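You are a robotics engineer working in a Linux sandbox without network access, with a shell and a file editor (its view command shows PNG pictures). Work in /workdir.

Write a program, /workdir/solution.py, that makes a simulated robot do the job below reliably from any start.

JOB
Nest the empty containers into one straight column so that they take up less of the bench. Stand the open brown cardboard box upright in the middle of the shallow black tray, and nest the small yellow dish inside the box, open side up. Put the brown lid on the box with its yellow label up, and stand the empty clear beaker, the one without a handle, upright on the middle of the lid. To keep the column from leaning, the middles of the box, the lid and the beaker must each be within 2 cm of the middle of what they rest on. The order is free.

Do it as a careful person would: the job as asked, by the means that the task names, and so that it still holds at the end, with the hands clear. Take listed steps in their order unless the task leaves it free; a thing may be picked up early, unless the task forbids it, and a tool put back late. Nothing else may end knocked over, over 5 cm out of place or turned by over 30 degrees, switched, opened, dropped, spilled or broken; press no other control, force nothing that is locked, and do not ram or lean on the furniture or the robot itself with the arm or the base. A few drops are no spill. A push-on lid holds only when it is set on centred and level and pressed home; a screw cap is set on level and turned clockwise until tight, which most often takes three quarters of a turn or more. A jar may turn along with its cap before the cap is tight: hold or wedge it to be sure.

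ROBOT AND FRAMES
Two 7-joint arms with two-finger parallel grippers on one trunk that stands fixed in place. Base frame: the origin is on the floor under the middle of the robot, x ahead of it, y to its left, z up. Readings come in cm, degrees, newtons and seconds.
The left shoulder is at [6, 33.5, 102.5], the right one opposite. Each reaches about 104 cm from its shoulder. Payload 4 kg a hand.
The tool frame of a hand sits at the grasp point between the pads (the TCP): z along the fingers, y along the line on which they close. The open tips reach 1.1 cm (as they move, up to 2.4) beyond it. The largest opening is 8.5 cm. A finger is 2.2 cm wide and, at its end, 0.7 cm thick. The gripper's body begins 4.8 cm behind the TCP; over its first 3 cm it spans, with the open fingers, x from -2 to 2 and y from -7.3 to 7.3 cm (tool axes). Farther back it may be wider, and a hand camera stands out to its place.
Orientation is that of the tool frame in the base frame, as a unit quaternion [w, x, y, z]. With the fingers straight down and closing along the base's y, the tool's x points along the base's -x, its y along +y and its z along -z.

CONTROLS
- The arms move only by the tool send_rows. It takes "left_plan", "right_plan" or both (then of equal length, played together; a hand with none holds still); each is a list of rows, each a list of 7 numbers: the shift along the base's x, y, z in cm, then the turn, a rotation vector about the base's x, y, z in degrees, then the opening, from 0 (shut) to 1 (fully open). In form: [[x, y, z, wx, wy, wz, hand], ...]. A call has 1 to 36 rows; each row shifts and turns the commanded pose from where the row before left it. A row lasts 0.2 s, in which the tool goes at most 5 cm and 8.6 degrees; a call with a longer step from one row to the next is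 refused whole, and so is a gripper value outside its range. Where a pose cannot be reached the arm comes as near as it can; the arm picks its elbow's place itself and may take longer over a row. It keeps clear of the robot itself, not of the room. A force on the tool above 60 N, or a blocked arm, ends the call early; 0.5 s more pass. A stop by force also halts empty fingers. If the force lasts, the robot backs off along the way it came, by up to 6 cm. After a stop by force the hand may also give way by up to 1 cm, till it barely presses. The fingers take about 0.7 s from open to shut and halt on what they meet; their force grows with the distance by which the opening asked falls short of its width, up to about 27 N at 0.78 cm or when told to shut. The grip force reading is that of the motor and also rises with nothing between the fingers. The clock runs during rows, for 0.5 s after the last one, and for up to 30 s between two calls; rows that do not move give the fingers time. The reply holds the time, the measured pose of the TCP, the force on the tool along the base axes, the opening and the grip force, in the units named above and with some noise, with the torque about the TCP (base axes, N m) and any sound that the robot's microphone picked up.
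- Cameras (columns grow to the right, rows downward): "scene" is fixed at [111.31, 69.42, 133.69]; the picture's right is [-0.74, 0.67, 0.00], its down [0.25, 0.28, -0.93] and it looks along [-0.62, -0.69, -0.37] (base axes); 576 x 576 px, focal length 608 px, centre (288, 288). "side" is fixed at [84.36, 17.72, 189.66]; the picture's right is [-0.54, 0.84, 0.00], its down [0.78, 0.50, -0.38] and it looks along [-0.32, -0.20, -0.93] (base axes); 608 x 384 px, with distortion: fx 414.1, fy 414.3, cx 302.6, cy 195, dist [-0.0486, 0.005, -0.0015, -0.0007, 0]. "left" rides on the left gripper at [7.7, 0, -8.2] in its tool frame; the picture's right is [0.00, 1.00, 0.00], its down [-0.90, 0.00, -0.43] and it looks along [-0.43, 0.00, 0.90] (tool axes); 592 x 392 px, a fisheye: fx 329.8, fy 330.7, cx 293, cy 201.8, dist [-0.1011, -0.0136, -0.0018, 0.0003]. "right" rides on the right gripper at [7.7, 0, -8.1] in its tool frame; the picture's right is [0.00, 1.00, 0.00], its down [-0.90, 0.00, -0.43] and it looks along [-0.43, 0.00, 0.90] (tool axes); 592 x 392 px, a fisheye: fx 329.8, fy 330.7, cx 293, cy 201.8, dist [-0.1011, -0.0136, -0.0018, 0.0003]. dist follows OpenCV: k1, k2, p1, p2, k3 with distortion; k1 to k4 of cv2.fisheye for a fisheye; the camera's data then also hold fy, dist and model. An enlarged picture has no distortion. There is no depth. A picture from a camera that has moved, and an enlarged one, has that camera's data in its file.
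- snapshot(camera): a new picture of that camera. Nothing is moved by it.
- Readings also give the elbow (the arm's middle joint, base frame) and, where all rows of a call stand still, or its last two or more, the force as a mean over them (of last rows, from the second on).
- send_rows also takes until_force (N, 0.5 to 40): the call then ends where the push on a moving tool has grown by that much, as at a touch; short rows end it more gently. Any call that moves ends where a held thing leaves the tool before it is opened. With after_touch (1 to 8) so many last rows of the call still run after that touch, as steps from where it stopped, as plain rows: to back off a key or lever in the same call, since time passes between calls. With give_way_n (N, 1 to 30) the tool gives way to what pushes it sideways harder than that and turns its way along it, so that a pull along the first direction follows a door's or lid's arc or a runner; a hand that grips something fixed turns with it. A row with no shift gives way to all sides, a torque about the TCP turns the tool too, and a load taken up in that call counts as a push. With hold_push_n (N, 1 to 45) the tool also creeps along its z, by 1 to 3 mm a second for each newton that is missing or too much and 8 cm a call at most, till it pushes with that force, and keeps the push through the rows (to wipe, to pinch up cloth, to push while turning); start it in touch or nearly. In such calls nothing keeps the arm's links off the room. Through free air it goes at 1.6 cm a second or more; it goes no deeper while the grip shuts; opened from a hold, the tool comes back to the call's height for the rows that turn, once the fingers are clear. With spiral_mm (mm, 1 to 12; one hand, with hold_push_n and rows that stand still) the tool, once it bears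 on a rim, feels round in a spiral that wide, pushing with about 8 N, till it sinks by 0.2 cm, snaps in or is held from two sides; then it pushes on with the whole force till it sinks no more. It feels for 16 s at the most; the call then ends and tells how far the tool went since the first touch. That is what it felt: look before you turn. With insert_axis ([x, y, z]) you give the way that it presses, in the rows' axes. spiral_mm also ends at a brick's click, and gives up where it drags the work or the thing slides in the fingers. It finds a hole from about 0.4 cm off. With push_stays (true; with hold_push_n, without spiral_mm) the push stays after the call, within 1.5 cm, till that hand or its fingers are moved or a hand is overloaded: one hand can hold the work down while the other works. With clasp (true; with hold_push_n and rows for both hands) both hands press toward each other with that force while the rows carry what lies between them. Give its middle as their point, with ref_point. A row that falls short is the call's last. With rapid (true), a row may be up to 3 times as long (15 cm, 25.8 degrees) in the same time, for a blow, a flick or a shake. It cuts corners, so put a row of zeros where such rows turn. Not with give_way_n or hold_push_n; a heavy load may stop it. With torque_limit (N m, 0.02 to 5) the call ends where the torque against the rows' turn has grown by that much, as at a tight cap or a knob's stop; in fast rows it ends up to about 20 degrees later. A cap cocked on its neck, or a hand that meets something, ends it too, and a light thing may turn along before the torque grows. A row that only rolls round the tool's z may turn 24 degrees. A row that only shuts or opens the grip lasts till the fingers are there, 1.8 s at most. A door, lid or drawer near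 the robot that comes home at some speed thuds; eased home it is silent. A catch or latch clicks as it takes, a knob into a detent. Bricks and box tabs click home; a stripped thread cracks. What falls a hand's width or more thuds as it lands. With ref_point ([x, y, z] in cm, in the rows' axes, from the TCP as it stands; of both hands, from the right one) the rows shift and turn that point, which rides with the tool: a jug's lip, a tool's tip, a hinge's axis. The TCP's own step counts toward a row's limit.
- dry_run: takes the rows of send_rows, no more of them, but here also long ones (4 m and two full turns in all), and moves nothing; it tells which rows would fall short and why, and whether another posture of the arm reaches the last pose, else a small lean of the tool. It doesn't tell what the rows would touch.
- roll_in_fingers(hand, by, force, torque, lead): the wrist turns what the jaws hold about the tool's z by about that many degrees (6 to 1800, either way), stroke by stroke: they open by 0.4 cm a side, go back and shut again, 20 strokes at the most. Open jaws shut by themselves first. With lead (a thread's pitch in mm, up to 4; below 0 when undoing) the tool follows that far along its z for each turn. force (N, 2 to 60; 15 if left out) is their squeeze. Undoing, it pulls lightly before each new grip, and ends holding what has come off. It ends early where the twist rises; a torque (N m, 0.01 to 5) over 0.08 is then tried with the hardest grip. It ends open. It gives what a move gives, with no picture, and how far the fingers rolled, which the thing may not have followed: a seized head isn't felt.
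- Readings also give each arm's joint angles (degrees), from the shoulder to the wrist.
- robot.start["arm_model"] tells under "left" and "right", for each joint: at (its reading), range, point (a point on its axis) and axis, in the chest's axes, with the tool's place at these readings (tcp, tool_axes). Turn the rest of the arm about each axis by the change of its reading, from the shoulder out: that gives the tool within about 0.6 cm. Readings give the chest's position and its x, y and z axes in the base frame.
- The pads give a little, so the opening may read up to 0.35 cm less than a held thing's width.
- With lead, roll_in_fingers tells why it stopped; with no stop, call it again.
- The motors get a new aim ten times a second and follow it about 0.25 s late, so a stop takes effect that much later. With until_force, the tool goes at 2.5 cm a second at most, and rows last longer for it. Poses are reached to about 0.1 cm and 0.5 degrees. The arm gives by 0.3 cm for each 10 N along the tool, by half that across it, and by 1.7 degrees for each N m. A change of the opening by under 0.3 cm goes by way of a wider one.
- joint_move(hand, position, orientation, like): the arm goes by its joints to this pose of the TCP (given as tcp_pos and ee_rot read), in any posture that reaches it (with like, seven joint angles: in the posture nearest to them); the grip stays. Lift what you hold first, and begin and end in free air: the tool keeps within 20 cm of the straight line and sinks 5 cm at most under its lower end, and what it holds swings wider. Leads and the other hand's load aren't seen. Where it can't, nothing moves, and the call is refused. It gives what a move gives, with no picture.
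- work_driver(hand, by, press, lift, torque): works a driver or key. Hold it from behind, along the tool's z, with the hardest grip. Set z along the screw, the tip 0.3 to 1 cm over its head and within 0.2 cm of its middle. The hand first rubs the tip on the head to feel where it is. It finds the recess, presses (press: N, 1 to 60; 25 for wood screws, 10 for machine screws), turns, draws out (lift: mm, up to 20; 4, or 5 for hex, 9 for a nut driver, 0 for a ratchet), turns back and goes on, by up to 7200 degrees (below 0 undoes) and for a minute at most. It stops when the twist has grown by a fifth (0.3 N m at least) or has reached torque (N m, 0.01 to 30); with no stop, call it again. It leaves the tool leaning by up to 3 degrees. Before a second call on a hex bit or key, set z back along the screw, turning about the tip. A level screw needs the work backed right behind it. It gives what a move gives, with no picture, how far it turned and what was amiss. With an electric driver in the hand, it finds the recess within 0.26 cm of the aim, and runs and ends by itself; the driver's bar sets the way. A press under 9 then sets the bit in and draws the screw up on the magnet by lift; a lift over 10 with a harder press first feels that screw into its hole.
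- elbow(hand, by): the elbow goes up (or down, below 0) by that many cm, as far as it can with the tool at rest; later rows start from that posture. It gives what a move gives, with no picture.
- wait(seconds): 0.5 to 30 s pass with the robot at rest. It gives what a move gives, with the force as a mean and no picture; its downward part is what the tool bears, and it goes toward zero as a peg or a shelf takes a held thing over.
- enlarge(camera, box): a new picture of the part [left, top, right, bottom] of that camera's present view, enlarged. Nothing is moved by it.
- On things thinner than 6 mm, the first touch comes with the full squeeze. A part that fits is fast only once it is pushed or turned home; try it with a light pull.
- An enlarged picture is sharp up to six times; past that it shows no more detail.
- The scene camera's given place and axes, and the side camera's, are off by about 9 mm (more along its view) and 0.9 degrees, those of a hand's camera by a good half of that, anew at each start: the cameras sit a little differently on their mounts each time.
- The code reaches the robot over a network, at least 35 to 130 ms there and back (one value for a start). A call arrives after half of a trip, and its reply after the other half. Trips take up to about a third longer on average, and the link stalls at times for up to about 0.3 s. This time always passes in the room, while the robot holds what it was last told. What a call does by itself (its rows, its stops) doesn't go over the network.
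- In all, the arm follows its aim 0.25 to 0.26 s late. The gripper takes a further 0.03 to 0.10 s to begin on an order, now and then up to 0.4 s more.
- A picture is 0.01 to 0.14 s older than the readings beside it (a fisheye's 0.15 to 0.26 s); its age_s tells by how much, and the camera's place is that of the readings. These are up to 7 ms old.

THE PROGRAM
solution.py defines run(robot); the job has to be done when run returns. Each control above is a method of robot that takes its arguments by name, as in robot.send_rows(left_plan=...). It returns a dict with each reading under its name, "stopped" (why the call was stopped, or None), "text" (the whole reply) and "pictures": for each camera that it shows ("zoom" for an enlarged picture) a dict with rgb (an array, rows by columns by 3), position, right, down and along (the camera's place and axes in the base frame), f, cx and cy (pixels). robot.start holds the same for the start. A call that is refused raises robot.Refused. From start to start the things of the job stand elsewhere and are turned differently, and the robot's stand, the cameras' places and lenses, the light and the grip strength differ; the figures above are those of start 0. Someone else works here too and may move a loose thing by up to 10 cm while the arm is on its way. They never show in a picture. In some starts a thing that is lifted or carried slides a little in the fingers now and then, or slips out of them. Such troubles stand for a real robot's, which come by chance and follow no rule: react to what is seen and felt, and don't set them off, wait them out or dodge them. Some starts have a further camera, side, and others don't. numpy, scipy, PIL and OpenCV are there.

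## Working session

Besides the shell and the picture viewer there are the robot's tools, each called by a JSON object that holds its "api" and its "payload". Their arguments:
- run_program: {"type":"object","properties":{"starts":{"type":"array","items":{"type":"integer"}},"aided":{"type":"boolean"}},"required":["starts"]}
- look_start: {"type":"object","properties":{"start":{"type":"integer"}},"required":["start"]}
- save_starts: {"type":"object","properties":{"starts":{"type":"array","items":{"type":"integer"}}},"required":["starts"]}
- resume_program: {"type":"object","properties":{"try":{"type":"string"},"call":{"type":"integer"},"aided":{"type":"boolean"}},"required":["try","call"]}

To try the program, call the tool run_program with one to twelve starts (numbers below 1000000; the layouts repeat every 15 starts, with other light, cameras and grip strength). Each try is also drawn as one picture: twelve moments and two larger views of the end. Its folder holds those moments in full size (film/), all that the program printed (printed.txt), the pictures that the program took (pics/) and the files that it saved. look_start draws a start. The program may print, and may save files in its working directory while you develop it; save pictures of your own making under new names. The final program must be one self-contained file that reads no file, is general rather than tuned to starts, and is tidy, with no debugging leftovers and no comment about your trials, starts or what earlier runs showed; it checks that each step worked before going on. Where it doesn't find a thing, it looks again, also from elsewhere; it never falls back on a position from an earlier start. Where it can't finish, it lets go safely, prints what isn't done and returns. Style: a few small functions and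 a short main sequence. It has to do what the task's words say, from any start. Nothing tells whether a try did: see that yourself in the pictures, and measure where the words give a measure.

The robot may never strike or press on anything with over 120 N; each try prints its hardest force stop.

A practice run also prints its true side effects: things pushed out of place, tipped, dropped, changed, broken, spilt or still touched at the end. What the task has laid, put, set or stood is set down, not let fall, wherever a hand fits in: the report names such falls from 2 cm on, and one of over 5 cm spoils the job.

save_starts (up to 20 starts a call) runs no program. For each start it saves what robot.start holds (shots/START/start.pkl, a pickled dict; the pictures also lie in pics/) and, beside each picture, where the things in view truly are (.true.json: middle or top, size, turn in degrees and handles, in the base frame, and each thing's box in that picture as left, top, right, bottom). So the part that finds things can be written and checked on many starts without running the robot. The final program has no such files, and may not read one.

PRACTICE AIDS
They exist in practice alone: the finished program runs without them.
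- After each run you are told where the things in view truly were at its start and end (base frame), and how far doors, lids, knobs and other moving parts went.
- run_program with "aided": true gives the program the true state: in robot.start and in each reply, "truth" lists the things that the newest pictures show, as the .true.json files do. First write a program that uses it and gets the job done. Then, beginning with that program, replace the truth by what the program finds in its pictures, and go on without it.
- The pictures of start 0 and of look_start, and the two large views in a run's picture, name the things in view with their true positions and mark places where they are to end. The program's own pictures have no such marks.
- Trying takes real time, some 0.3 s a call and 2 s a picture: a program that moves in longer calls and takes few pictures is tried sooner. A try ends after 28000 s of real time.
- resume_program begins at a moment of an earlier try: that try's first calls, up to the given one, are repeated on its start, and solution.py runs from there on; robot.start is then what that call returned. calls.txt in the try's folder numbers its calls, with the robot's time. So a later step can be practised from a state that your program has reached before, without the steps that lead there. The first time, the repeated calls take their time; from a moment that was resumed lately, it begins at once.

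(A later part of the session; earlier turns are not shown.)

View /workdir/pics/a.jpg

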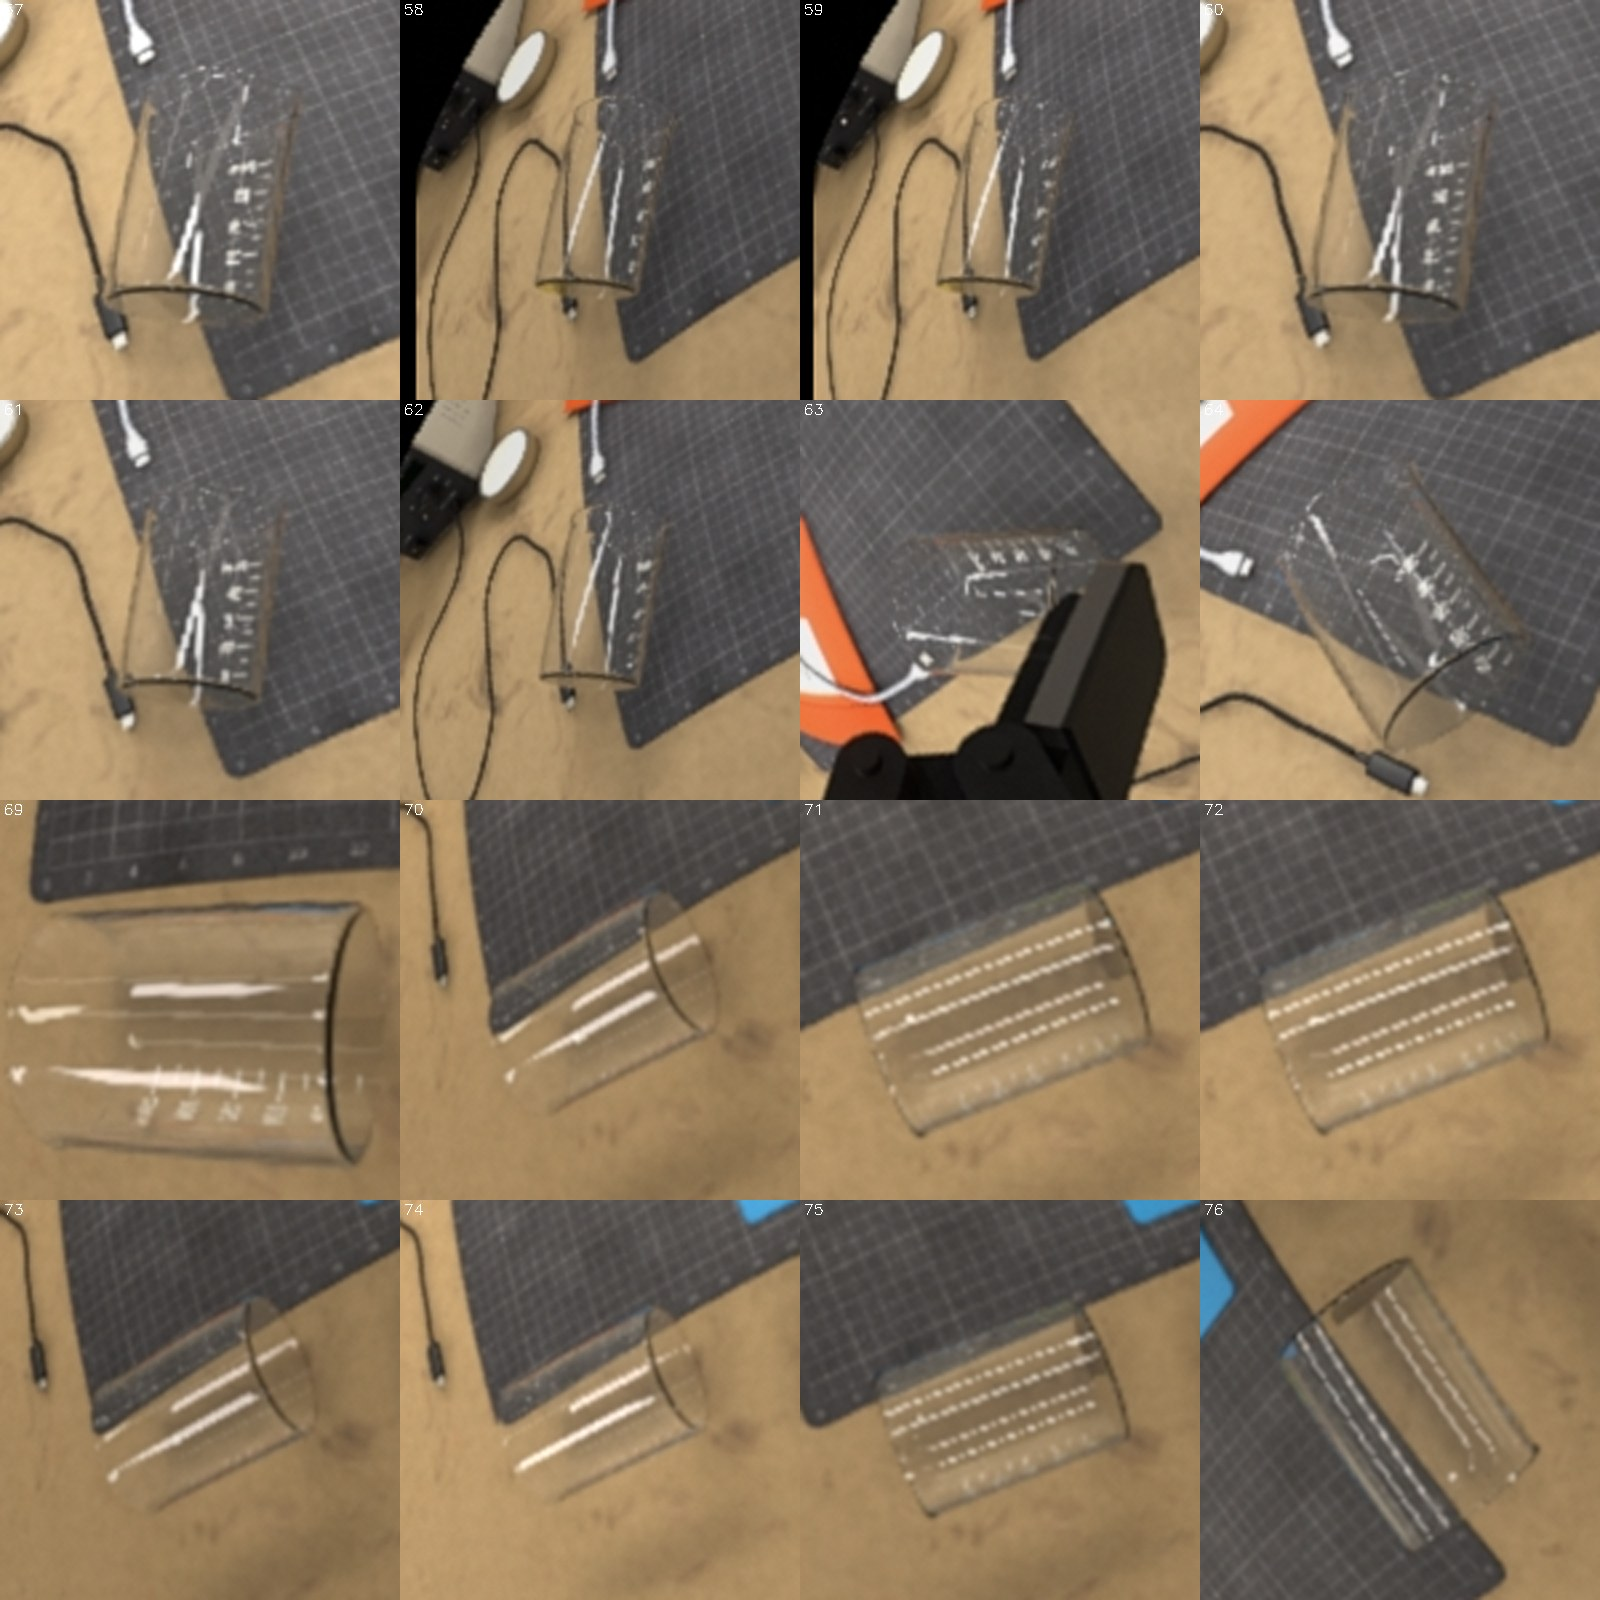

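```bash
cd /workdir && cat dev/build.sh && cat dev/p1_geometry.py && cat dev/p2_vision.py
```

```text
#!/bin/sh
cd /workdir
cat dev/p1_geometry.py dev/p2_vision.py dev/p3_hands.py dev/p4_job.py > solution.py
for f in "$@"; do cat dev/$f.py >> solution.py; done
python3 -c "import solution" && wc -l solution.py
"""Nest the box, the dish, the lid and the beaker into one column in the black tray.

The hand cameras are calibrated on the bench's own texture, and each thing is found by fitting
its outline in several pictures. Lengths are in cm, angles in degrees. A pose is a 4 x 4 matrix;
that of a thing lies at the middle of its foot, with x along its length.
"""
import itertools
from collections import namedtuple
from contextlib import suppress

import cv2
import numpy as np
from numpy.linalg import inv, norm
from scipy.optimize import least_squares
from scipy.spatial.transform import Rotation

# The wall's thickness (None: treated as solid), the radii of the rim, the foot and the corners, and the colour.
Shape = namedtuple("Shape", "size wall radii tone")
SHAPES = {
    "tray": Shape((15.0, 11.0, 2.2), 0.4, (0.25, 0.55, 1.2), "black"),
    "lid": Shape((11.1, 7.7, 1.6), None, (0, 0, 0), "brown"),
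    "box": Shape((10.6, 7.2, 3.8), 0.2, (0, 0, 0), "brown"),
    "dish": Shape((7.0, 5.0, 2.2), 0.3, (0.1, 0.75, 0.8), "yellow"),
    "beaker": Shape((7.1, 7.1, 9.5), None, (0, 0, 0), "line"),
}
LABEL, RIM_RADIUS, SPOUT_RADIUS = (6.0, 2.8), 3.45, 3.8

# From the bottom up: what each thing rests on, how high above that one's foot, and how far off its middle it may be.
COLUMN = {"box": ("tray", 0.4, 1.5), "dish": ("box", 0.2, 2.2), "lid": ("box", 2.4, 1.0), "beaker": ("lid", 1.65, 1.2)}

# The width gripped, the opening before that, the squeeze in newtons (the open box crushes easily), the
# fingertips' heights above the foot (the best first), and the hand's headings, each with its place along
# the thing. The dish is pinched by an end wall, since the fingers would jam in the box beside it.
FULL_OPENING = 8.5
Grip = namedtuple("Grip", "width opening force heights places")
GRIPS = {
    "box": Grip(7.2, FULL_OPENING, 4.5, (2.0, 2.6), [(0, 0), (180, 0)]),
    "dish": Grip(0.3, 2.6, 0, (1.1,), list(itertools.product((90, -90), (3.35, -3.35)))),
    "lid": Grip(7.7, FULL_OPENING, 13, (0.25, 0.7), [(0, 0), (180, 0)]),
    "beaker": Grip(7.1, FULL_OPENING, 13, (6.0,), [(side + turn, 0) for side in (0, 180) for turn in range(-40, 41, 20)]),
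}

# The stretch of bench that is searched (x from, x to, y from, y to), a first guess of its height,
# and the left hand's places for looking it over (x, y, height above it, heading, lean).
AREA, BENCH_GUESS = (40, 94, -64, 64), 86.0
SURVEY = [(56, 24, 24, -125, 5), (62, 30, 22, -65, 25), (58, 8, 24, -10, 25), (56, 20, 20, 50, 10),
          (60, 25, 17, 0, 0), (55, 25, 19, 0, 45), (58, 38, 24, 0, 30)]


class Trouble(Exception):
    """A step did not go as planned."""


class Stuck(Exception):
    """There is no way to go on."""


# ---------------------------------------------------------------- geometry

def frame(position=(0, 0, 0), yaw=0.0, pitch=0.0, roll=0.0):
    pose = np.eye(4)
    pose[:3, :3] = Rotation.from_euler("ZYX", (yaw, pitch, roll), degrees=True).as_matrix()
    pose[:3, 3] = position
    return pose


def twist(values):
    """The pose of a shift and a rotation vector."""
    pose = np.eye(4)
    pose[:3, :3] = cv2.Rodrigues(np.radians(np.asarray(values[3:6], float)))[0]
    pose[:3, 3] = values[:3]
    return pose


def hand_frame(x, y, z, heading, lean, roll=0.0):
    """A tool pose with the camera on the heading's side and the fingers leaning that way."""
    return frame((x, y, z), heading, -lean, 180 + roll)


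def shifted(pose, x=0.0, y=0.0, z=0.0):
    moved = pose.copy()
    moved[:3, 3] += (x, y, z)
    return moved


def coordinates(pose):
    """The arguments of hand_frame that give this tool pose."""
    yaw, pitch, roll = Rotation.from_matrix(pose[:3, :3] * (1, -1, -1)).as_euler("ZYX", degrees=True)
    return np.array([*pose[:3, 3], yaw, -pitch, roll])


def apply(pose, points):
    return np.asarray(points) @ pose[:3, :3].T + pose[:3, 3]


def apart(first, second):
    """The level distance between two poses."""
    return norm(first[:2, 3] - second[:2, 3])


def yaw_of(pose):
    return np.degrees(np.arctan2(pose[1, 0], pose[0, 0]))


def tilt_of(pose):
    return np.degrees(np.arccos(np.clip(pose[2, 2], -1, 1)))


def rotation_between(start, end):
    return Rotation.from_matrix(end[:3, :3] @ start[:3, :3].T).as_rotvec(degrees=True)


def lattice(xs, ys, zs, step=1.0):
    """Points that fill a block."""
    axes = [np.linspace(a, b, int(np.ceil(abs(b - a) / step)) + 1) for a, b in (xs, ys, zs)]
    return np.stack(np.meshgrid(*axes), -1).reshape(-1, 3)


def tip_reach(opening):
    """How far the fingertips stand beyond the TCP; they swing on links as they shut."""
    return np.sqrt(5.7 ** 2 - (opening / 2 - 0.5) ** 2) - 3.2


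def finger_blocks(opening):
    """Blocks in the tool frame that cover the pads, their brackets and the links."""
    inner, tip = opening / 2, tip_reach(opening)
    spans = [(1.1, inner, inner + 0.9, tip, tip - 2.4, 0.5), (1.4, inner, inner + 1.8, tip - 2.7, tip - 3.8, 1),
             (2.0, inner, inner + 2.6, tip - 4.2, -4.8, 1.4), (2.0, 0, 6.5 + opening / 10, -4.8, -7.8, 2)]
    return [lattice((-half, half), (side * near, side * far), (low, high), step)
            for half, near, far, low, high, step in spans for side in (1, -1)]


def hand_points(opening):
    """Points in the tool frame that fill the fingers, the gripper's body and the camera."""
    return np.vstack([*finger_blocks(opening), lattice((-4.2, 4.2), (-4.2, 4.2), (-8, -16), 2.8),
                      lattice((4, 10), (-2, 2), (-7, -11), 2), lattice((-7, -4), (-2, 2), (-7, -12), 2.5),
                      lattice((4, 9), (-4.5, 4.5), (-14, -17), 3)])


def thing_points(name):
    length, width, height = SHAPES[name].size
    return lattice((-length / 2, length / 2), (-width / 2, width / 2), (0, height), 2.5)


def outside(name, pose, points):
    """How far points lie beside a thing's walls, and how far above its top."""
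    (length, width, height), (x, y, z) = SHAPES[name].size, apply(inv(pose), points).T
    beside = np.hypot(x, y) - SPOUT_RADIUS if name == "beaker" else np.maximum(abs(x) - length / 2, abs(y) - width / 2)
    return beside, z - height


def gap(name, pose, points):
    """The least distance of points from a thing, which may be hollow; below zero where they touch it."""
    (_, _, height), wall, _, _ = SHAPES[name]
    beside, above = outside(name, pose, points)
    within = np.minimum(-beside, above + height) - (wall or np.inf)
    return np.maximum.reduce([beside, above, within]).min()

# ---------------------------------------------------------------- pictures

def ramp(values, low, high):
    return np.clip((values - low) / (high - low), 0, 1).astype(np.float32)


def sample(image, pixels):
    pixels = pixels.astype(np.float32)
    return cv2.remap(image, pixels[..., 0], pixels[..., 1], cv2.INTER_LINEAR)


class View:
    """A hand camera's picture, with maps of the colours that tell the things from the bench."""

    def __init__(self, picture, mount, hand_blocks):
        self.given = np.eye(4)
        self.given[:3] = np.column_stack([picture[key] for key in ("right", "down", "along", "position")])
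        self.pose = self.given @ mount
        self.focal = np.array([picture["f"], picture.get("fy", picture["f"])])
        self.centre = np.array([picture["cx"], picture["cy"]])
        self.dist = picture.get("dist") if picture.get("model") == "fisheye" else None
        self.rgb = cv2.GaussianBlur(picture["rgb"].astype(np.float32), (0, 0), 0.7) + 6
        self.free = self.free_of(hand_blocks)

    def project(self, points):
        local = apply(inv(self.pose), points)
        radius = np.hypot(local[..., 0], local[..., 1]) + 1e-9
        angle = np.minimum(np.arctan2(radius, local[..., 2]), 1.3)
        bent = np.tan(angle) if self.dist is None else angle * np.polyval([*self.dist[::-1], 1], angle ** 2)
        return local[..., :2] * (bent / radius)[..., None] * self.focal + self.centre

    def free_of(self, blocks):
        """The pixels that show the room: inside the lens's circle and not covered by a hand."""
        rows, columns = np.indices(self.rgb.shape[:2])
        free = (np.hypot(columns - self.centre[0], rows - self.centre[1]) < 0.89 * self.focal[0]).astype(np.uint8)
        for block in blocks:
            cv2.fillConvexPoly(free, cv2.convexHull(self.project(block).astype(np.int32)), 0)
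        return cv2.erode(free, np.ones((9, 9)), borderValue=0).astype(np.float32)

    def colours(self):
        """Redness, yellowness and brightness, as logarithms."""
        red, green, blue = np.log(self.rgb).transpose(2, 0, 1)
        return np.dstack([red - green, green - blue, green])

    def split_tones(self, bench_colour):
        """Per tone a map of where it is, and a map that is linear in the light, for exact edges."""
        red, yellow, bright = (self.colours() - (*bench_colour, 0)).transpose(2, 0, 1)
        self.bare = (abs(red) < 0.05) & (abs(yellow) < 0.13) & (self.free > 0)
        dark = np.median(bright[self.bare] if self.bare.any() else bright) - bright
        line = cv2.morphologyEx(bright.astype(np.float32), cv2.MORPH_BLACKHAT,
                                cv2.getStructuringElement(cv2.MORPH_ELLIPSE, (13, 13)))
        self.tones = {
            "brown": ramp(red, 0.035, 0.085) * ramp(-dark, -2.3, -1.9) * ramp(-yellow, -0.9, -0.7),
            "yellow": ramp(yellow, 0.35, 0.65) * ramp(-red, -0.14, -0.08),
            "black": ramp(dark, 0.6, 1.1) * ramp(-red - yellow, 0.05, 0.2),
            "line": ramp(line - cv2.blur(line, (25, 25)), 0.04, 0.3),
        }
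        r, g, b = self.rgb.transpose(2, 0, 1)
        self.linear = {"brown": r - g * np.float32(np.exp(bench_colour[0])), "black": -g, "line": line,
                       "yellow": g - b * np.float32(np.exp(bench_colour[1]))}
        for tone in ("brown", "yellow"):
            lit = self.linear[tone + " rim"] = r * cv2.dilate(self.tones[tone], np.ones((3, 3)))
            self.tones[tone + " rim"] = ramp(lit / np.maximum(cv2.dilate(lit, np.ones((9, 9))), 30), 0.55, 0.9)


def ground(area, height, step):
    """A grid of points on a level plane; area is (x from, x to, y from, y to)."""
    x, y = np.meshgrid(np.arange(area[0], area[1], step), np.arange(area[2], area[3], step), indexing="ij")
    return np.dstack([x, y, np.full_like(x, height)]).astype(np.float32)


def bench_colour_in(views):
    """The commonest warm colour."""
    colours = np.vstack([view.colours()[view.free > 0][::7, :2] for view in views])
    colours = colours[colours.sum(1) > 0.2]
    counts, reds, yellows = np.histogram2d(*colours.T, bins=50, range=((-0.1, 0.6), (-0.1, 0.9)))
    i, j = np.unravel_index(cv2.GaussianBlur(counts, (0, 0), 1.5).argmax(), counts.shape)
    return np.median(colours[(abs(colours - (reds[i], yellows[j])) < (0.05, 0.1)).all(1)], 0)


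# ---------------------------------------------------------------- calibration

def bench_texture(view, grid):
    """The bench's marks as seen from straight above, and where a whole patch of them shows."""
    pixels = view.project(grid)
    bright = np.log(sample(view.rgb[..., 1], pixels) + 1)
    bare = cv2.erode((sample(view.bare.astype(np.float32), pixels) > 0.9).astype(np.uint8), np.ones((5, 5)))
    marks = np.clip(bright - cv2.GaussianBlur(bright, (0, 0), 5), -0.1, 0.1) * bare
    return marks, (cv2.blur(bare.astype(np.float32), (27, 27)) > 0.97).astype(np.uint8)


def matching_marks(first, second, search, half=13):
    """Yield a patch's place in the first texture and how far it is shifted in the second."""
    margin = search + half
    both = np.zeros_like(first[1])
    both[margin:-margin, margin:-margin] = (first[1] & second[1])[margin:-margin, margin:-margin]
    corners = cv2.goodFeaturesToTrack(first[0], 40, 0.02, half, mask=both, blockSize=half)
    for j, i in [] if corners is None else corners[:, 0].astype(int):
        match = cv2.matchTemplate(second[0][i - margin:i + margin + 1, j - margin:j + margin + 1],
                                  first[0][i - half:i + half + 1, j - half:j + half + 1], cv2.TM_CCOEFF_NORMED)
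        _, peak, _, (b, a) = cv2.minMaxLoc(match)
        if peak > 0.6 and 0 < a < 2 * search and 0 < b < 2 * search:
            yield (i, j), (a - search + summit(*match[a - 1:a + 2, b]), b - search + summit(*match[a, b - 1:b + 2]))


def summit(before, peak, after):
    """Where a parabola through three samples is highest."""
    return np.clip(0.5 * (before - after) / np.minimum(before - 2 * peak + after, -1e-9), -1, 1)


def calibration(views, area, height, step=0.125):
    """The camera's mounting error and the bench's height that make all views of its marks agree, or None."""
    guess, given = np.array([0, 0, 0, 0, 0, 0, height], float), np.array([view.given for view in views])

    def landing(poses, rays, level):
        rays = np.einsum("nij,nj->ni", poses[:, :3, :3], rays)
        return poses[:, :2, 3] + rays[:, :2] * ((level - poses[:, 2, 3]) / rays[:, 2])[:, None]

    def misfit(values):
        poses = given @ twist(values)
        return (landing(poses[one], rays_one, values[6]) - landing(poses[two], rays_two, values[6])).ravel()

    for search, noise in ((36, 0.3), (6, 0.04)):
        for view in views:
            view.pose = view.given @ twist(guess)
        grid = ground(area, guess[6], step)
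        textures = [bench_texture(view, grid) for view in views]
        pairs = [(a, b, apply(inv(views[a].pose), grid[at]), apply(inv(views[b].pose), grid[at] + (step * dx, step * dy, 0)))
                 for a, b in itertools.combinations(range(len(views)), 2)
                 for at, (dx, dy) in matching_marks(textures[a], textures[b], search)]
        if len(pairs) < 60:
            return None
        one, two, rays_one, rays_two = map(np.array, zip(*pairs))
        guess = least_squares(misfit, guess, loss="cauchy", f_scale=noise, max_nfev=60).x
    for view in views:
        view.pose = view.given @ twist(guess)
    return (twist(guess), guess[6]) if np.median(abs(misfit(guess))) < 0.06 else None


# ---------------------------------------------------------------- finding things

def edge_model(name):
    """Rows of (point, direction of the edge, direction out of the tone, normals of its two faces, radius)."""
    (length, width, height), _, (rim, foot, corner), _ = SHAPES[name]
    up, one = np.array([0, 0, 1.0]), np.ones(3)
    if name == "beaker":
        axes = [frame(yaw=yaw)[:3, :2].T for yaw in range(0, 360, 6)]
        return np.array([(RIM_RADIUS * out + (height - 0.1) * up, along, out, up, -up, 0 * one) for out, along in axes])
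    rows = []
    for side in range(4):
        out, along, _ = frame(yaw=90 * side)[:3, :3].T
        depth, half = (np.array([length, width]) / 2)[[side % 2, 1 - side % 2]]
        for offset in np.linspace(-1, 1, int(3.5 * half)) * (half - corner - 0.3):
            rows.append(((depth - rim) * out + offset * along + (height - rim) * up, along, out + up, out, up, rim * one))
            rows.append(((depth - foot) * out + offset * along + foot * up, along, out - up, out, -up, foot * one))
        for level in [] if corner else np.arange(0.4, height - 0.3, 0.6):
            rows.append((depth * out + half * along + level * up, up, out + along, out, along, 0 * one))
        for offset in np.linspace(-0.8, 0.8, 10) if name == "lid" else []:
            point = (LABEL[side % 2] * out + offset * LABEL[1 - side % 2] * along) / 2 + (height + 0.03) * up
            rows.append((point, along, -out, up, -up, 0 * one))
    return np.array(rows)


EDGES = {name: edge_model(name) for name in SHAPES}
# How far a fit may move a pose along and about x, y and z.
FREE, LEVEL, STANDING = (3, 3, 1, 12, 12, 30), (3, 3, 1, 1e-3, 1e-3, 30), (3, 3, 1e-4, 1e-3, 1e-3, 30)
LEAST_AGREEMENT = {"tray": 0.65, "lid": 0.65, "box": 0.7, "dish": 0.7, "beaker": 0.55}


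def hides(name, pose, points, eye, from_behind):
    """Which points this thing hides from the eye or, with from_behind, also forms the background of."""
    (length, width, height), wall, _, _ = SHAPES[name]
    points, eye = apply(inv(pose), points), apply(inv(pose), eye)
    rays = eye - points + 1e-9
    ends = (np.array([[[-length / 2, -width / 2, 0]], [[length / 2, width / 2, height]]]) - points) / rays
    enter, leave = ends.min(0).max(1), ends.max(0).min(1)
    hidden = (enter < leave) & ((leave > 0.005) | from_behind)
    if wall and not from_behind:
        at_rim = points + rays * ends[1][:, 2:]
        hidden &= (enter > 0) | (abs(at_rim[:, :2]) > (length / 2 - wall - 0.2, width / 2 - wall - 0.2)).any(1)
    return hidden


def outline(view, name, pose, others):
    """The thing's outline where the view shows it: points, their pixels, outward normals and the tone to look for.

    Down in another container a thing's walls lie in deep shade, so there its rim counts as its outline.
    """
    edges, eye, tone = EDGES[name], view.pose[:3, 3], SHAPES[name].tone
    base = others.get(COLUMN[name][0]) if name in ("box", "dish") else None
    sunk = base is not None and apart(pose, base) < 3 and pose[2, 3] < base[2, 3] + 1.5
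    rays = apply(inv(pose), eye) - edges[:, 0]
    facing = np.einsum("nij,nj->ni", edges[:, 3:5], rays) > 0
    points, along, out, face, _, radius = edges.transpose(1, 0, 2)
    across = np.cross(along, rays)
    across *= (np.sign((across * out).sum(1)) / norm(across, axis=1))[:, None]
    points = points + radius * across
    pixels, ahead, beyond = view.project(apply(pose, [points, points + 0.1 * along, points + 0.1 * across]))
    normals = (ahead - pixels) @ [[0, 1], [-1, 0]]
    normals *= (np.sign((normals * (beyond - pixels)).sum(1)) / (norm(normals, axis=1) + 1e-9))[:, None]
    shown = (edges[:, 4, 2] == 1 if sunk else facing[:, 0] != facing[:, 1]) & (sample(view.free, pixels[None])[0] > 0.9)
    for other, place in others.items():
        if other not in (name, "beaker"):
            alike = SHAPES[other].tone == tone
            hidden = hides(other, place, apply(pose, points + 0.25 * alike * across), eye, alike)
            shown &= ~hidden | ((face[:, 2] == 1) & (name == "lid"))
    return points[shown], pixels[shown], normals[shown], tone + " rim" * int(sunk)


def edge_response(image, tone, pixels, normals, offsets, gap):
    """How much the map looks like an edge (or a dark line) at offsets along the normals."""
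    def strip(shift):
        return sample(image, pixels[:, None] + normals[:, None] * (offsets + shift)[..., None])
    if tone == "line":
        return strip(0) - (strip(-2.5 * gap) + strip(2.5 * gap)) / 2
    return strip(-gap) - strip(gap)


def edge_offsets(view, tone, pixels, normals, search):
    """How many pixels away each outline point finds its edge, and how clear that edge is."""
    offsets, rows = np.linspace(-search, search, 2 * int(search) + 1), np.arange(len(pixels))
    response = edge_response(view.tones[tone], tone, pixels, normals, offsets, 2.0)
    best = (response - 0.3 * abs(offsets) / search).argmax(1)
    close = offsets[best, None] + np.linspace(-2.5, 2.5, 11)
    slope = edge_response(view.linear[tone], tone, pixels, normals, close, 0.8)
    peak = slope[:, 1:-1].argmax(1) + 1
    exact = close[rows, peak] + 0.5 * summit(*(slope[rows, peak + k] for k in (-1, 0, 1)))
    return exact, np.clip(response[rows, best], 0, 1)


def agreement(views, name, pose, others, tolerance=2.5):
    """The share of the visible outline that lies on clear edges; of several views, two must bear it out."""
    hits, total = [0, 0], 0
    for view in views:
        _, pixels, normals, tone = outline(view, name, pose, others)
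        if len(pixels):
            offsets, clear = edge_offsets(view, tone, pixels, normals, 4)
            hits.append(np.sum((clear > 0.35) & (abs(offsets) < tolerance)))
            total += len(pixels)
    support = sorted(hits)[-1] / 10 if len(views) == 1 else sorted(hits)[-2] / 15
    return sum(hits) / max(total, 1) * min(support, 1)


def fit(views, name, start, others, slack, searches=(1.2, 0.8, 0.5, 0.3, 0.2, 0.2)):
    """Move a pose, within the slack of its six axes, till the outline lies on the edges in all views."""
    middle = frame((0, 0, SHAPES[name].size[2] / 2))
    values, nudges = np.zeros(6), np.diag([0.01] * 3 + [0.1] * 3)
    stiffness = np.diag(1 / np.square((*slack[:5], 1e-3) if name == "beaker" else slack))

    def pose_at(values):
        return start @ middle @ twist(values) @ inv(middle)

    for search in searches:
        pose, nudged, rows = pose_at(values), [pose_at(values + nudge) for nudge in nudges], [np.zeros((0, 9))]
        for view in views:
            points, pixels, normals, tone = outline(view, name, pose, others)
            if len(points):
                span = max(3.0, search * view.focal[0] / norm(view.pose[:3, 3] - apply(pose, middle[:3, 3])))
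                slopes = ((view.project(np.array([apply(p, points) for p in nudged])) - pixels) * normals).sum(2).T
                rows.append(np.column_stack([slopes / nudges.diagonal(), *edge_offsets(view, tone, pixels, normals, span),
                                             np.full(len(points), span)]))
        rows, change = np.vstack(rows), np.zeros(6)
        slopes, (offsets, clear, span) = rows[:, :6], rows[:, 6:].T
        for tolerance in (0.6, 0.35, 0.2):
            weighted = slopes.T * 0.2 * clear ** 2 / (1 + ((offsets - slopes @ change) / (tolerance * span)) ** 2)
            change = np.linalg.solve(weighted @ slopes + stiffness, weighted @ offsets - stiffness @ values)
        values = values + change
    return pose_at(values)


def top_view(views, maps, grid):
    """The mean of the views' maps on a level grid."""
    total, count = 0, 0.3
    for view, image in zip(views, maps):
        pixels = view.project(grid)
        total, count = total + sample(image * view.free, pixels), count + sample(view.free, pixels)
    return total / count


def stencil(name, yaw, step):
    """Plus one just inside the thing's top edge and minus one just outside; a ring for the beaker."""
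    length, width, _ = SHAPES[name].size
    half = step * int((np.hypot(length, width) / 2 + 1.5) / step)
    x, y, _ = abs(apply(frame(yaw=-yaw), ground((-half, half + step / 2) * 2, 0, step))).transpose(2, 0, 1)
    if name == "beaker":
        out = abs(np.hypot(x, y) - RIM_RADIUS) - 0.25
    else:
        out = np.maximum(x - length / 2, y - width / 2)
    if name == "lid":
        out = np.maximum(out, -np.maximum(x - LABEL[0] / 2, y - LABEL[1] / 2))
    inside, outside = (out <= 0) & (out > -1.5), (out > 0) & (out < 1)
    return inside / inside.sum() - outside / outside.sum()


def candidates(views, name, area, level, count, step=0.25):
    """The likeliest poses of a thing that stands upright at about this level."""
    grid = ground(area, level + SHAPES[name].size[2], step)
    seen = top_view(views, [view.tones[SHAPES[name].tone] for view in views], grid)
    yaws = [0] if name == "beaker" else range(-90, 90, 10)
    match = np.array([cv2.filter2D(seen, -1, stencil(name, yaw, step), borderType=cv2.BORDER_CONSTANT) for yaw in yaws])
    for _ in range(count):
        k, i, j = np.unravel_index(match.argmax(), match.shape)
        if match[k, i, j] < 0.1:
            return
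        yield frame((*grid[i, j, :2], level), yaws[k])
        match[:, max(0, i - 10):i + 11, max(0, j - 10):j + 11] = 0


def turned_to_spout(views, pose):
    """The beaker's pose with its x toward the spout, where the rim's line bulges out."""
    turns = [pose @ frame(yaw=yaw) for yaw in range(0, 360, 6)]
    probes = np.array([apply(turn, [(SPOUT_RADIUS, 0, 9.4), (RIM_RADIUS - 0.05, 0, 9.4)]) for turn in turns])
    bulge = top_view(views, [view.tones["line"] for view in views], probes) @ (1, -1)
    return turns[np.argmax(np.roll(bulge, 1) + bulge + np.roll(bulge, -1))]


def guesses(views, name, area, bench):
    """Poses to start fits from: standing on the bench, then resting higher up, then tilted."""
    upright = []
    for level in (0, 2, 4):
        for pose in candidates(views, name, area, bench + level, 4):
            upright.append(pose)
            yield pose
    for pose, (pitch, roll) in itertools.product(upright[::2], ((18, 0), (-18, 0), (0, 22), (0, -22))):
        yield pose @ frame((0, 0, 0.8), 0, pitch, roll)


def could_rest(name, pose, others, bench):
    """Whether a thing could lie so: level on the bench, or propped on another thing."""
    points = apply(pose, thing_points(name))
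    lowest = points[:, 2].min() - bench
    propped = any(gap(other, place, points) < 1 for other, place in others.items() if other != name)
    return -0.6 < lowest < 5 if propped else abs(lowest) < 0.8 and tilt_of(pose) < 9


def best_fit(views, name, starts, others, bench):
    """The fit that agrees best with the views, set level if that does as well; None if none does well enough."""
    best, to_beat = None, LEAST_AGREEMENT[name]
    for start in starts:
        pose = fit(views, name, fit(views, name, start, others, STANDING, (1.2, 0.8)), others, FREE)
        share = agreement(views, name, pose, others)
        if share > to_beat and could_rest(name, pose, others, bench):
            best, to_beat = pose, share + 0.03
        if to_beat > 0.9:
            break
    if best is None or tilt_of(best) > 10:
        return best
    level = fit(views, name, frame(best[:3, 3], yaw_of(best)), others, LEVEL)
    loss = agreement(views, name, best, others, 1.3) - agreement(views, name, level, others, 1.3)
    return level if loss < 0.08 or tilt_of(best) < 4 else best
```

```bash
cd /workdir && cat dev/p3_hands.py
```

```text
# ---------------------------------------------------------------- the hands

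class Hand:
    """One arm with its gripper and its camera. load names what it carries, hold is that thing's pose in the tool."""

    def __init__(self, robot, name):
        self.robot, self.name, self.side = robot, name, 1 if name == "left" else -1
        self.shoulder = np.add(robot.start["arm_model"][name]["point"][1], robot.start["chest position"])
        self.read(robot.start)
        self.aim, self.opening = self.pose, FULL_OPENING
        self.mount, self.bench_colour = np.eye(4), None
        self.load = self.hold = None

    def read(self, reply):
        self.pose = frame(reply[f"{self.name}_tcp_pos"])
        self.pose[:3, :3] = Rotation.from_quat(np.roll(reply[f"{self.name}_ee_rot"], -1)).as_matrix()
        self.width, self.force, self.joints = (reply[f"{self.name}_{key}"] for key in ("width", "gripper_force", "joint angles"))
        return reply.get("stopped")

    def bearing(self, pose):
        x, y, _ = pose[:3, 3] - self.shoulder
        return np.degrees(np.arctan2(y, x))

    def spare_reach(self, pose):
        """How far a pose lies within what the arm can stretch and fold to and the wrist can turn to."""
        stretch = norm(apply(pose, (0, 0, -31)) - self.shoulder)
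        return min(72.3 - stretch, stretch - 29, (135 - abs(yaw_of(pose) - self.bearing(pose))) / 5)

    def send(self, rows, touch=None):
        limit = {"until_force": touch} if touch else {}
        rows = [[*map(float, row), float(self.opening / FULL_OPENING)] for row in rows]
        return self.read(self.robot.send_rows(**{f"{self.name}_plan": rows}, **limit))

    def steps(self, goals, step, turn, eased):
        """The poses, one a row, from the present aim through the goals."""
        knots = np.array([coordinates(pose) for pose in (self.aim, *goals)])
        legs = abs(np.diff(knots, axis=0))
        times = np.cumsum([0, *np.maximum(norm(legs[:, :3], axis=1) / step, legs[:, 3:].sum(1) / turn) + 1e-6])
        shares = np.linspace(0, 1, int(times[-1] * (1.6 if eased else 1)) + 3)
        shares = (1 - np.cos(np.pi * shares)) / 2 if eased else shares
        return [hand_frame(*(np.interp(share * times[-1], times, axis) for axis in knots.T)) for share in shares]

    def move(self, *goals, step=3.0, turn=8.0, touch=None):
        """Go through poses. With touch, go evenly and stop at that force; returns whether that happened."""
        poses = self.steps(goals, step, turn, eased=not touch)
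        rows = [(*(after - before)[:3, 3], *rotation_between(before, after)) for before, after in zip(poses, poses[1:])]
        for first in range(0, len(rows), 36):
            stopped = self.send(rows[first:first + 36], touch)
            if stopped:
                self.aim = self.pose
                if "left the tool" in stopped and not self.load:
                    return self.move(*goals, step=step, turn=turn, touch=touch)
                self.check_load()
                if "left the tool" in stopped or not touch:
                    raise Trouble(f"the {self.name} hand was {stopped}")
                return True
        short = norm((self.pose - poses[-1])[:3, 3])
        self.aim = self.pose if short > 0.5 else poses[-1]
        self.check_load()
        if short > 2:
            raise Trouble(f"the {self.name} arm fell short")
        return False

    def grip(self, opening):
        self.opening = opening
        self.send(np.zeros((3, 6)))

    def squeeze(self, name):
        """Shut the fingers bit by bit till they hold a thing just firmly enough."""
        grip = GRIPS[name]
        for short in np.arange(0.3 + grip.force / 100, 1.3, 0.12):
            self.grip(max(0, grip.width - short))
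            if self.force >= grip.force:
                break
        if not self.grips(name):
            raise Trouble(f"the fingers did not get hold of the {name}")

    def grips(self, name):
        width = GRIPS[name].width
        return abs(self.width - width) < min(0.75, 0.7 * width) and self.width > self.opening + 0.1

    def check_load(self):
        if self.load and not self.grips(self.load):
            raise Trouble(f"the {self.load} slipped out of the fingers")

    def unwind(self, pose):
        """Go to a pose by the joints, into the posture with the elbow up."""
        quaternion = np.roll(Rotation.from_matrix(pose[:3, :3]).as_quat(), 1)
        self.read(self.robot.joint_move(hand=self.name, position=pose[:3, 3].tolist(), orientation=quaternion.tolist(),
                                        like=[0, 20, 0, 80, 0, 65, abs(yaw_of(pose))]))
        self.aim = pose

    def look(self):
        """A picture taken at rest."""
        self.read(self.robot.wait(seconds=0.5))
        self.aim = self.pose
        picture = self.robot.snapshot(camera=self.name)["pictures"][self.name]
        view = View(picture, self.mount, [apply(self.pose, block) for block in finger_blocks(self.width)])
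        if self.bench_colour is not None:
            view.split_tones(self.bench_colour)
        return view

    def points(self):
        """Points in the tool frame that fill the hand and its load."""
        load = [apply(self.hold, thing_points(self.load))] if self.load else []
        return np.vstack([hand_points(self.width), hand_points(self.opening), *load])


def grasps(name):
    """Yield tool poses in the thing's frame that grip it, each with how much less good it is than the best."""
    grip, top = GRIPS[name], SHAPES[name].size[2]
    for (heading, place), low, lean in itertools.product(grip.places, grip.heights, (5, 15, 20, 25, 30, 38)):
        tip = low + 1.1 * np.sin(np.radians(lean))
        beyond = (top - tip) / 2 / np.cos(np.radians(lean)) - tip_reach(grip.width)
        grasp = hand_frame(place, 0, (top + tip) / 2, heading, lean) @ frame((0, 0, beyond))
        if gap(name, np.eye(4), apply(grasp, hand_points(grip.opening))) > 0.2:
            yield grasp, 0.1 * abs(lean - 21) + 3 * (low - grip.heights[0])


def overlap(name):
    """How far the fingers reach down below the thing's top."""
    return SHAPES[name].size[2] - GRIPS[name].heights[0]


def lid_path(goal, hand):
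    """Lid poses that hook one corner over the box, keep nudging the box while the rest comes down, and slide it back."""
    length, width, _ = SHAPES["box"].size
    x, y = -np.sign(hand.aim[:3, 0] @ goal[:3, 0]), hand.side * np.sign(goal[1, 1])
    corner = frame((-x * (length / 2 + 0.08), -y * (width / 2 + 0.08), 0))
    ways = [(0.4, 0.4, 2.1, 6, 13), (0.4, 0.4, 0.85, 6, 13), (-0.25, -0.2, 0.85, 6, 13), (-0.7, -0.45, 0.85, 0, 13),
            (-0.6, -0.75, 0.85, 0, 11), (-0.6, -1.15, 0.85, 0, 0), (-0.45, -0.9, 0.6, 0, 0), (0.15, 0.15, 0.6, 0, 0)]
    return [goal @ frame((x * (length / 2 + out_x), y * (width / 2 + out_y), height), 0, x * pitch, -y * roll) @ corner
            for out_x, out_y, height, pitch, roll in ways]
```

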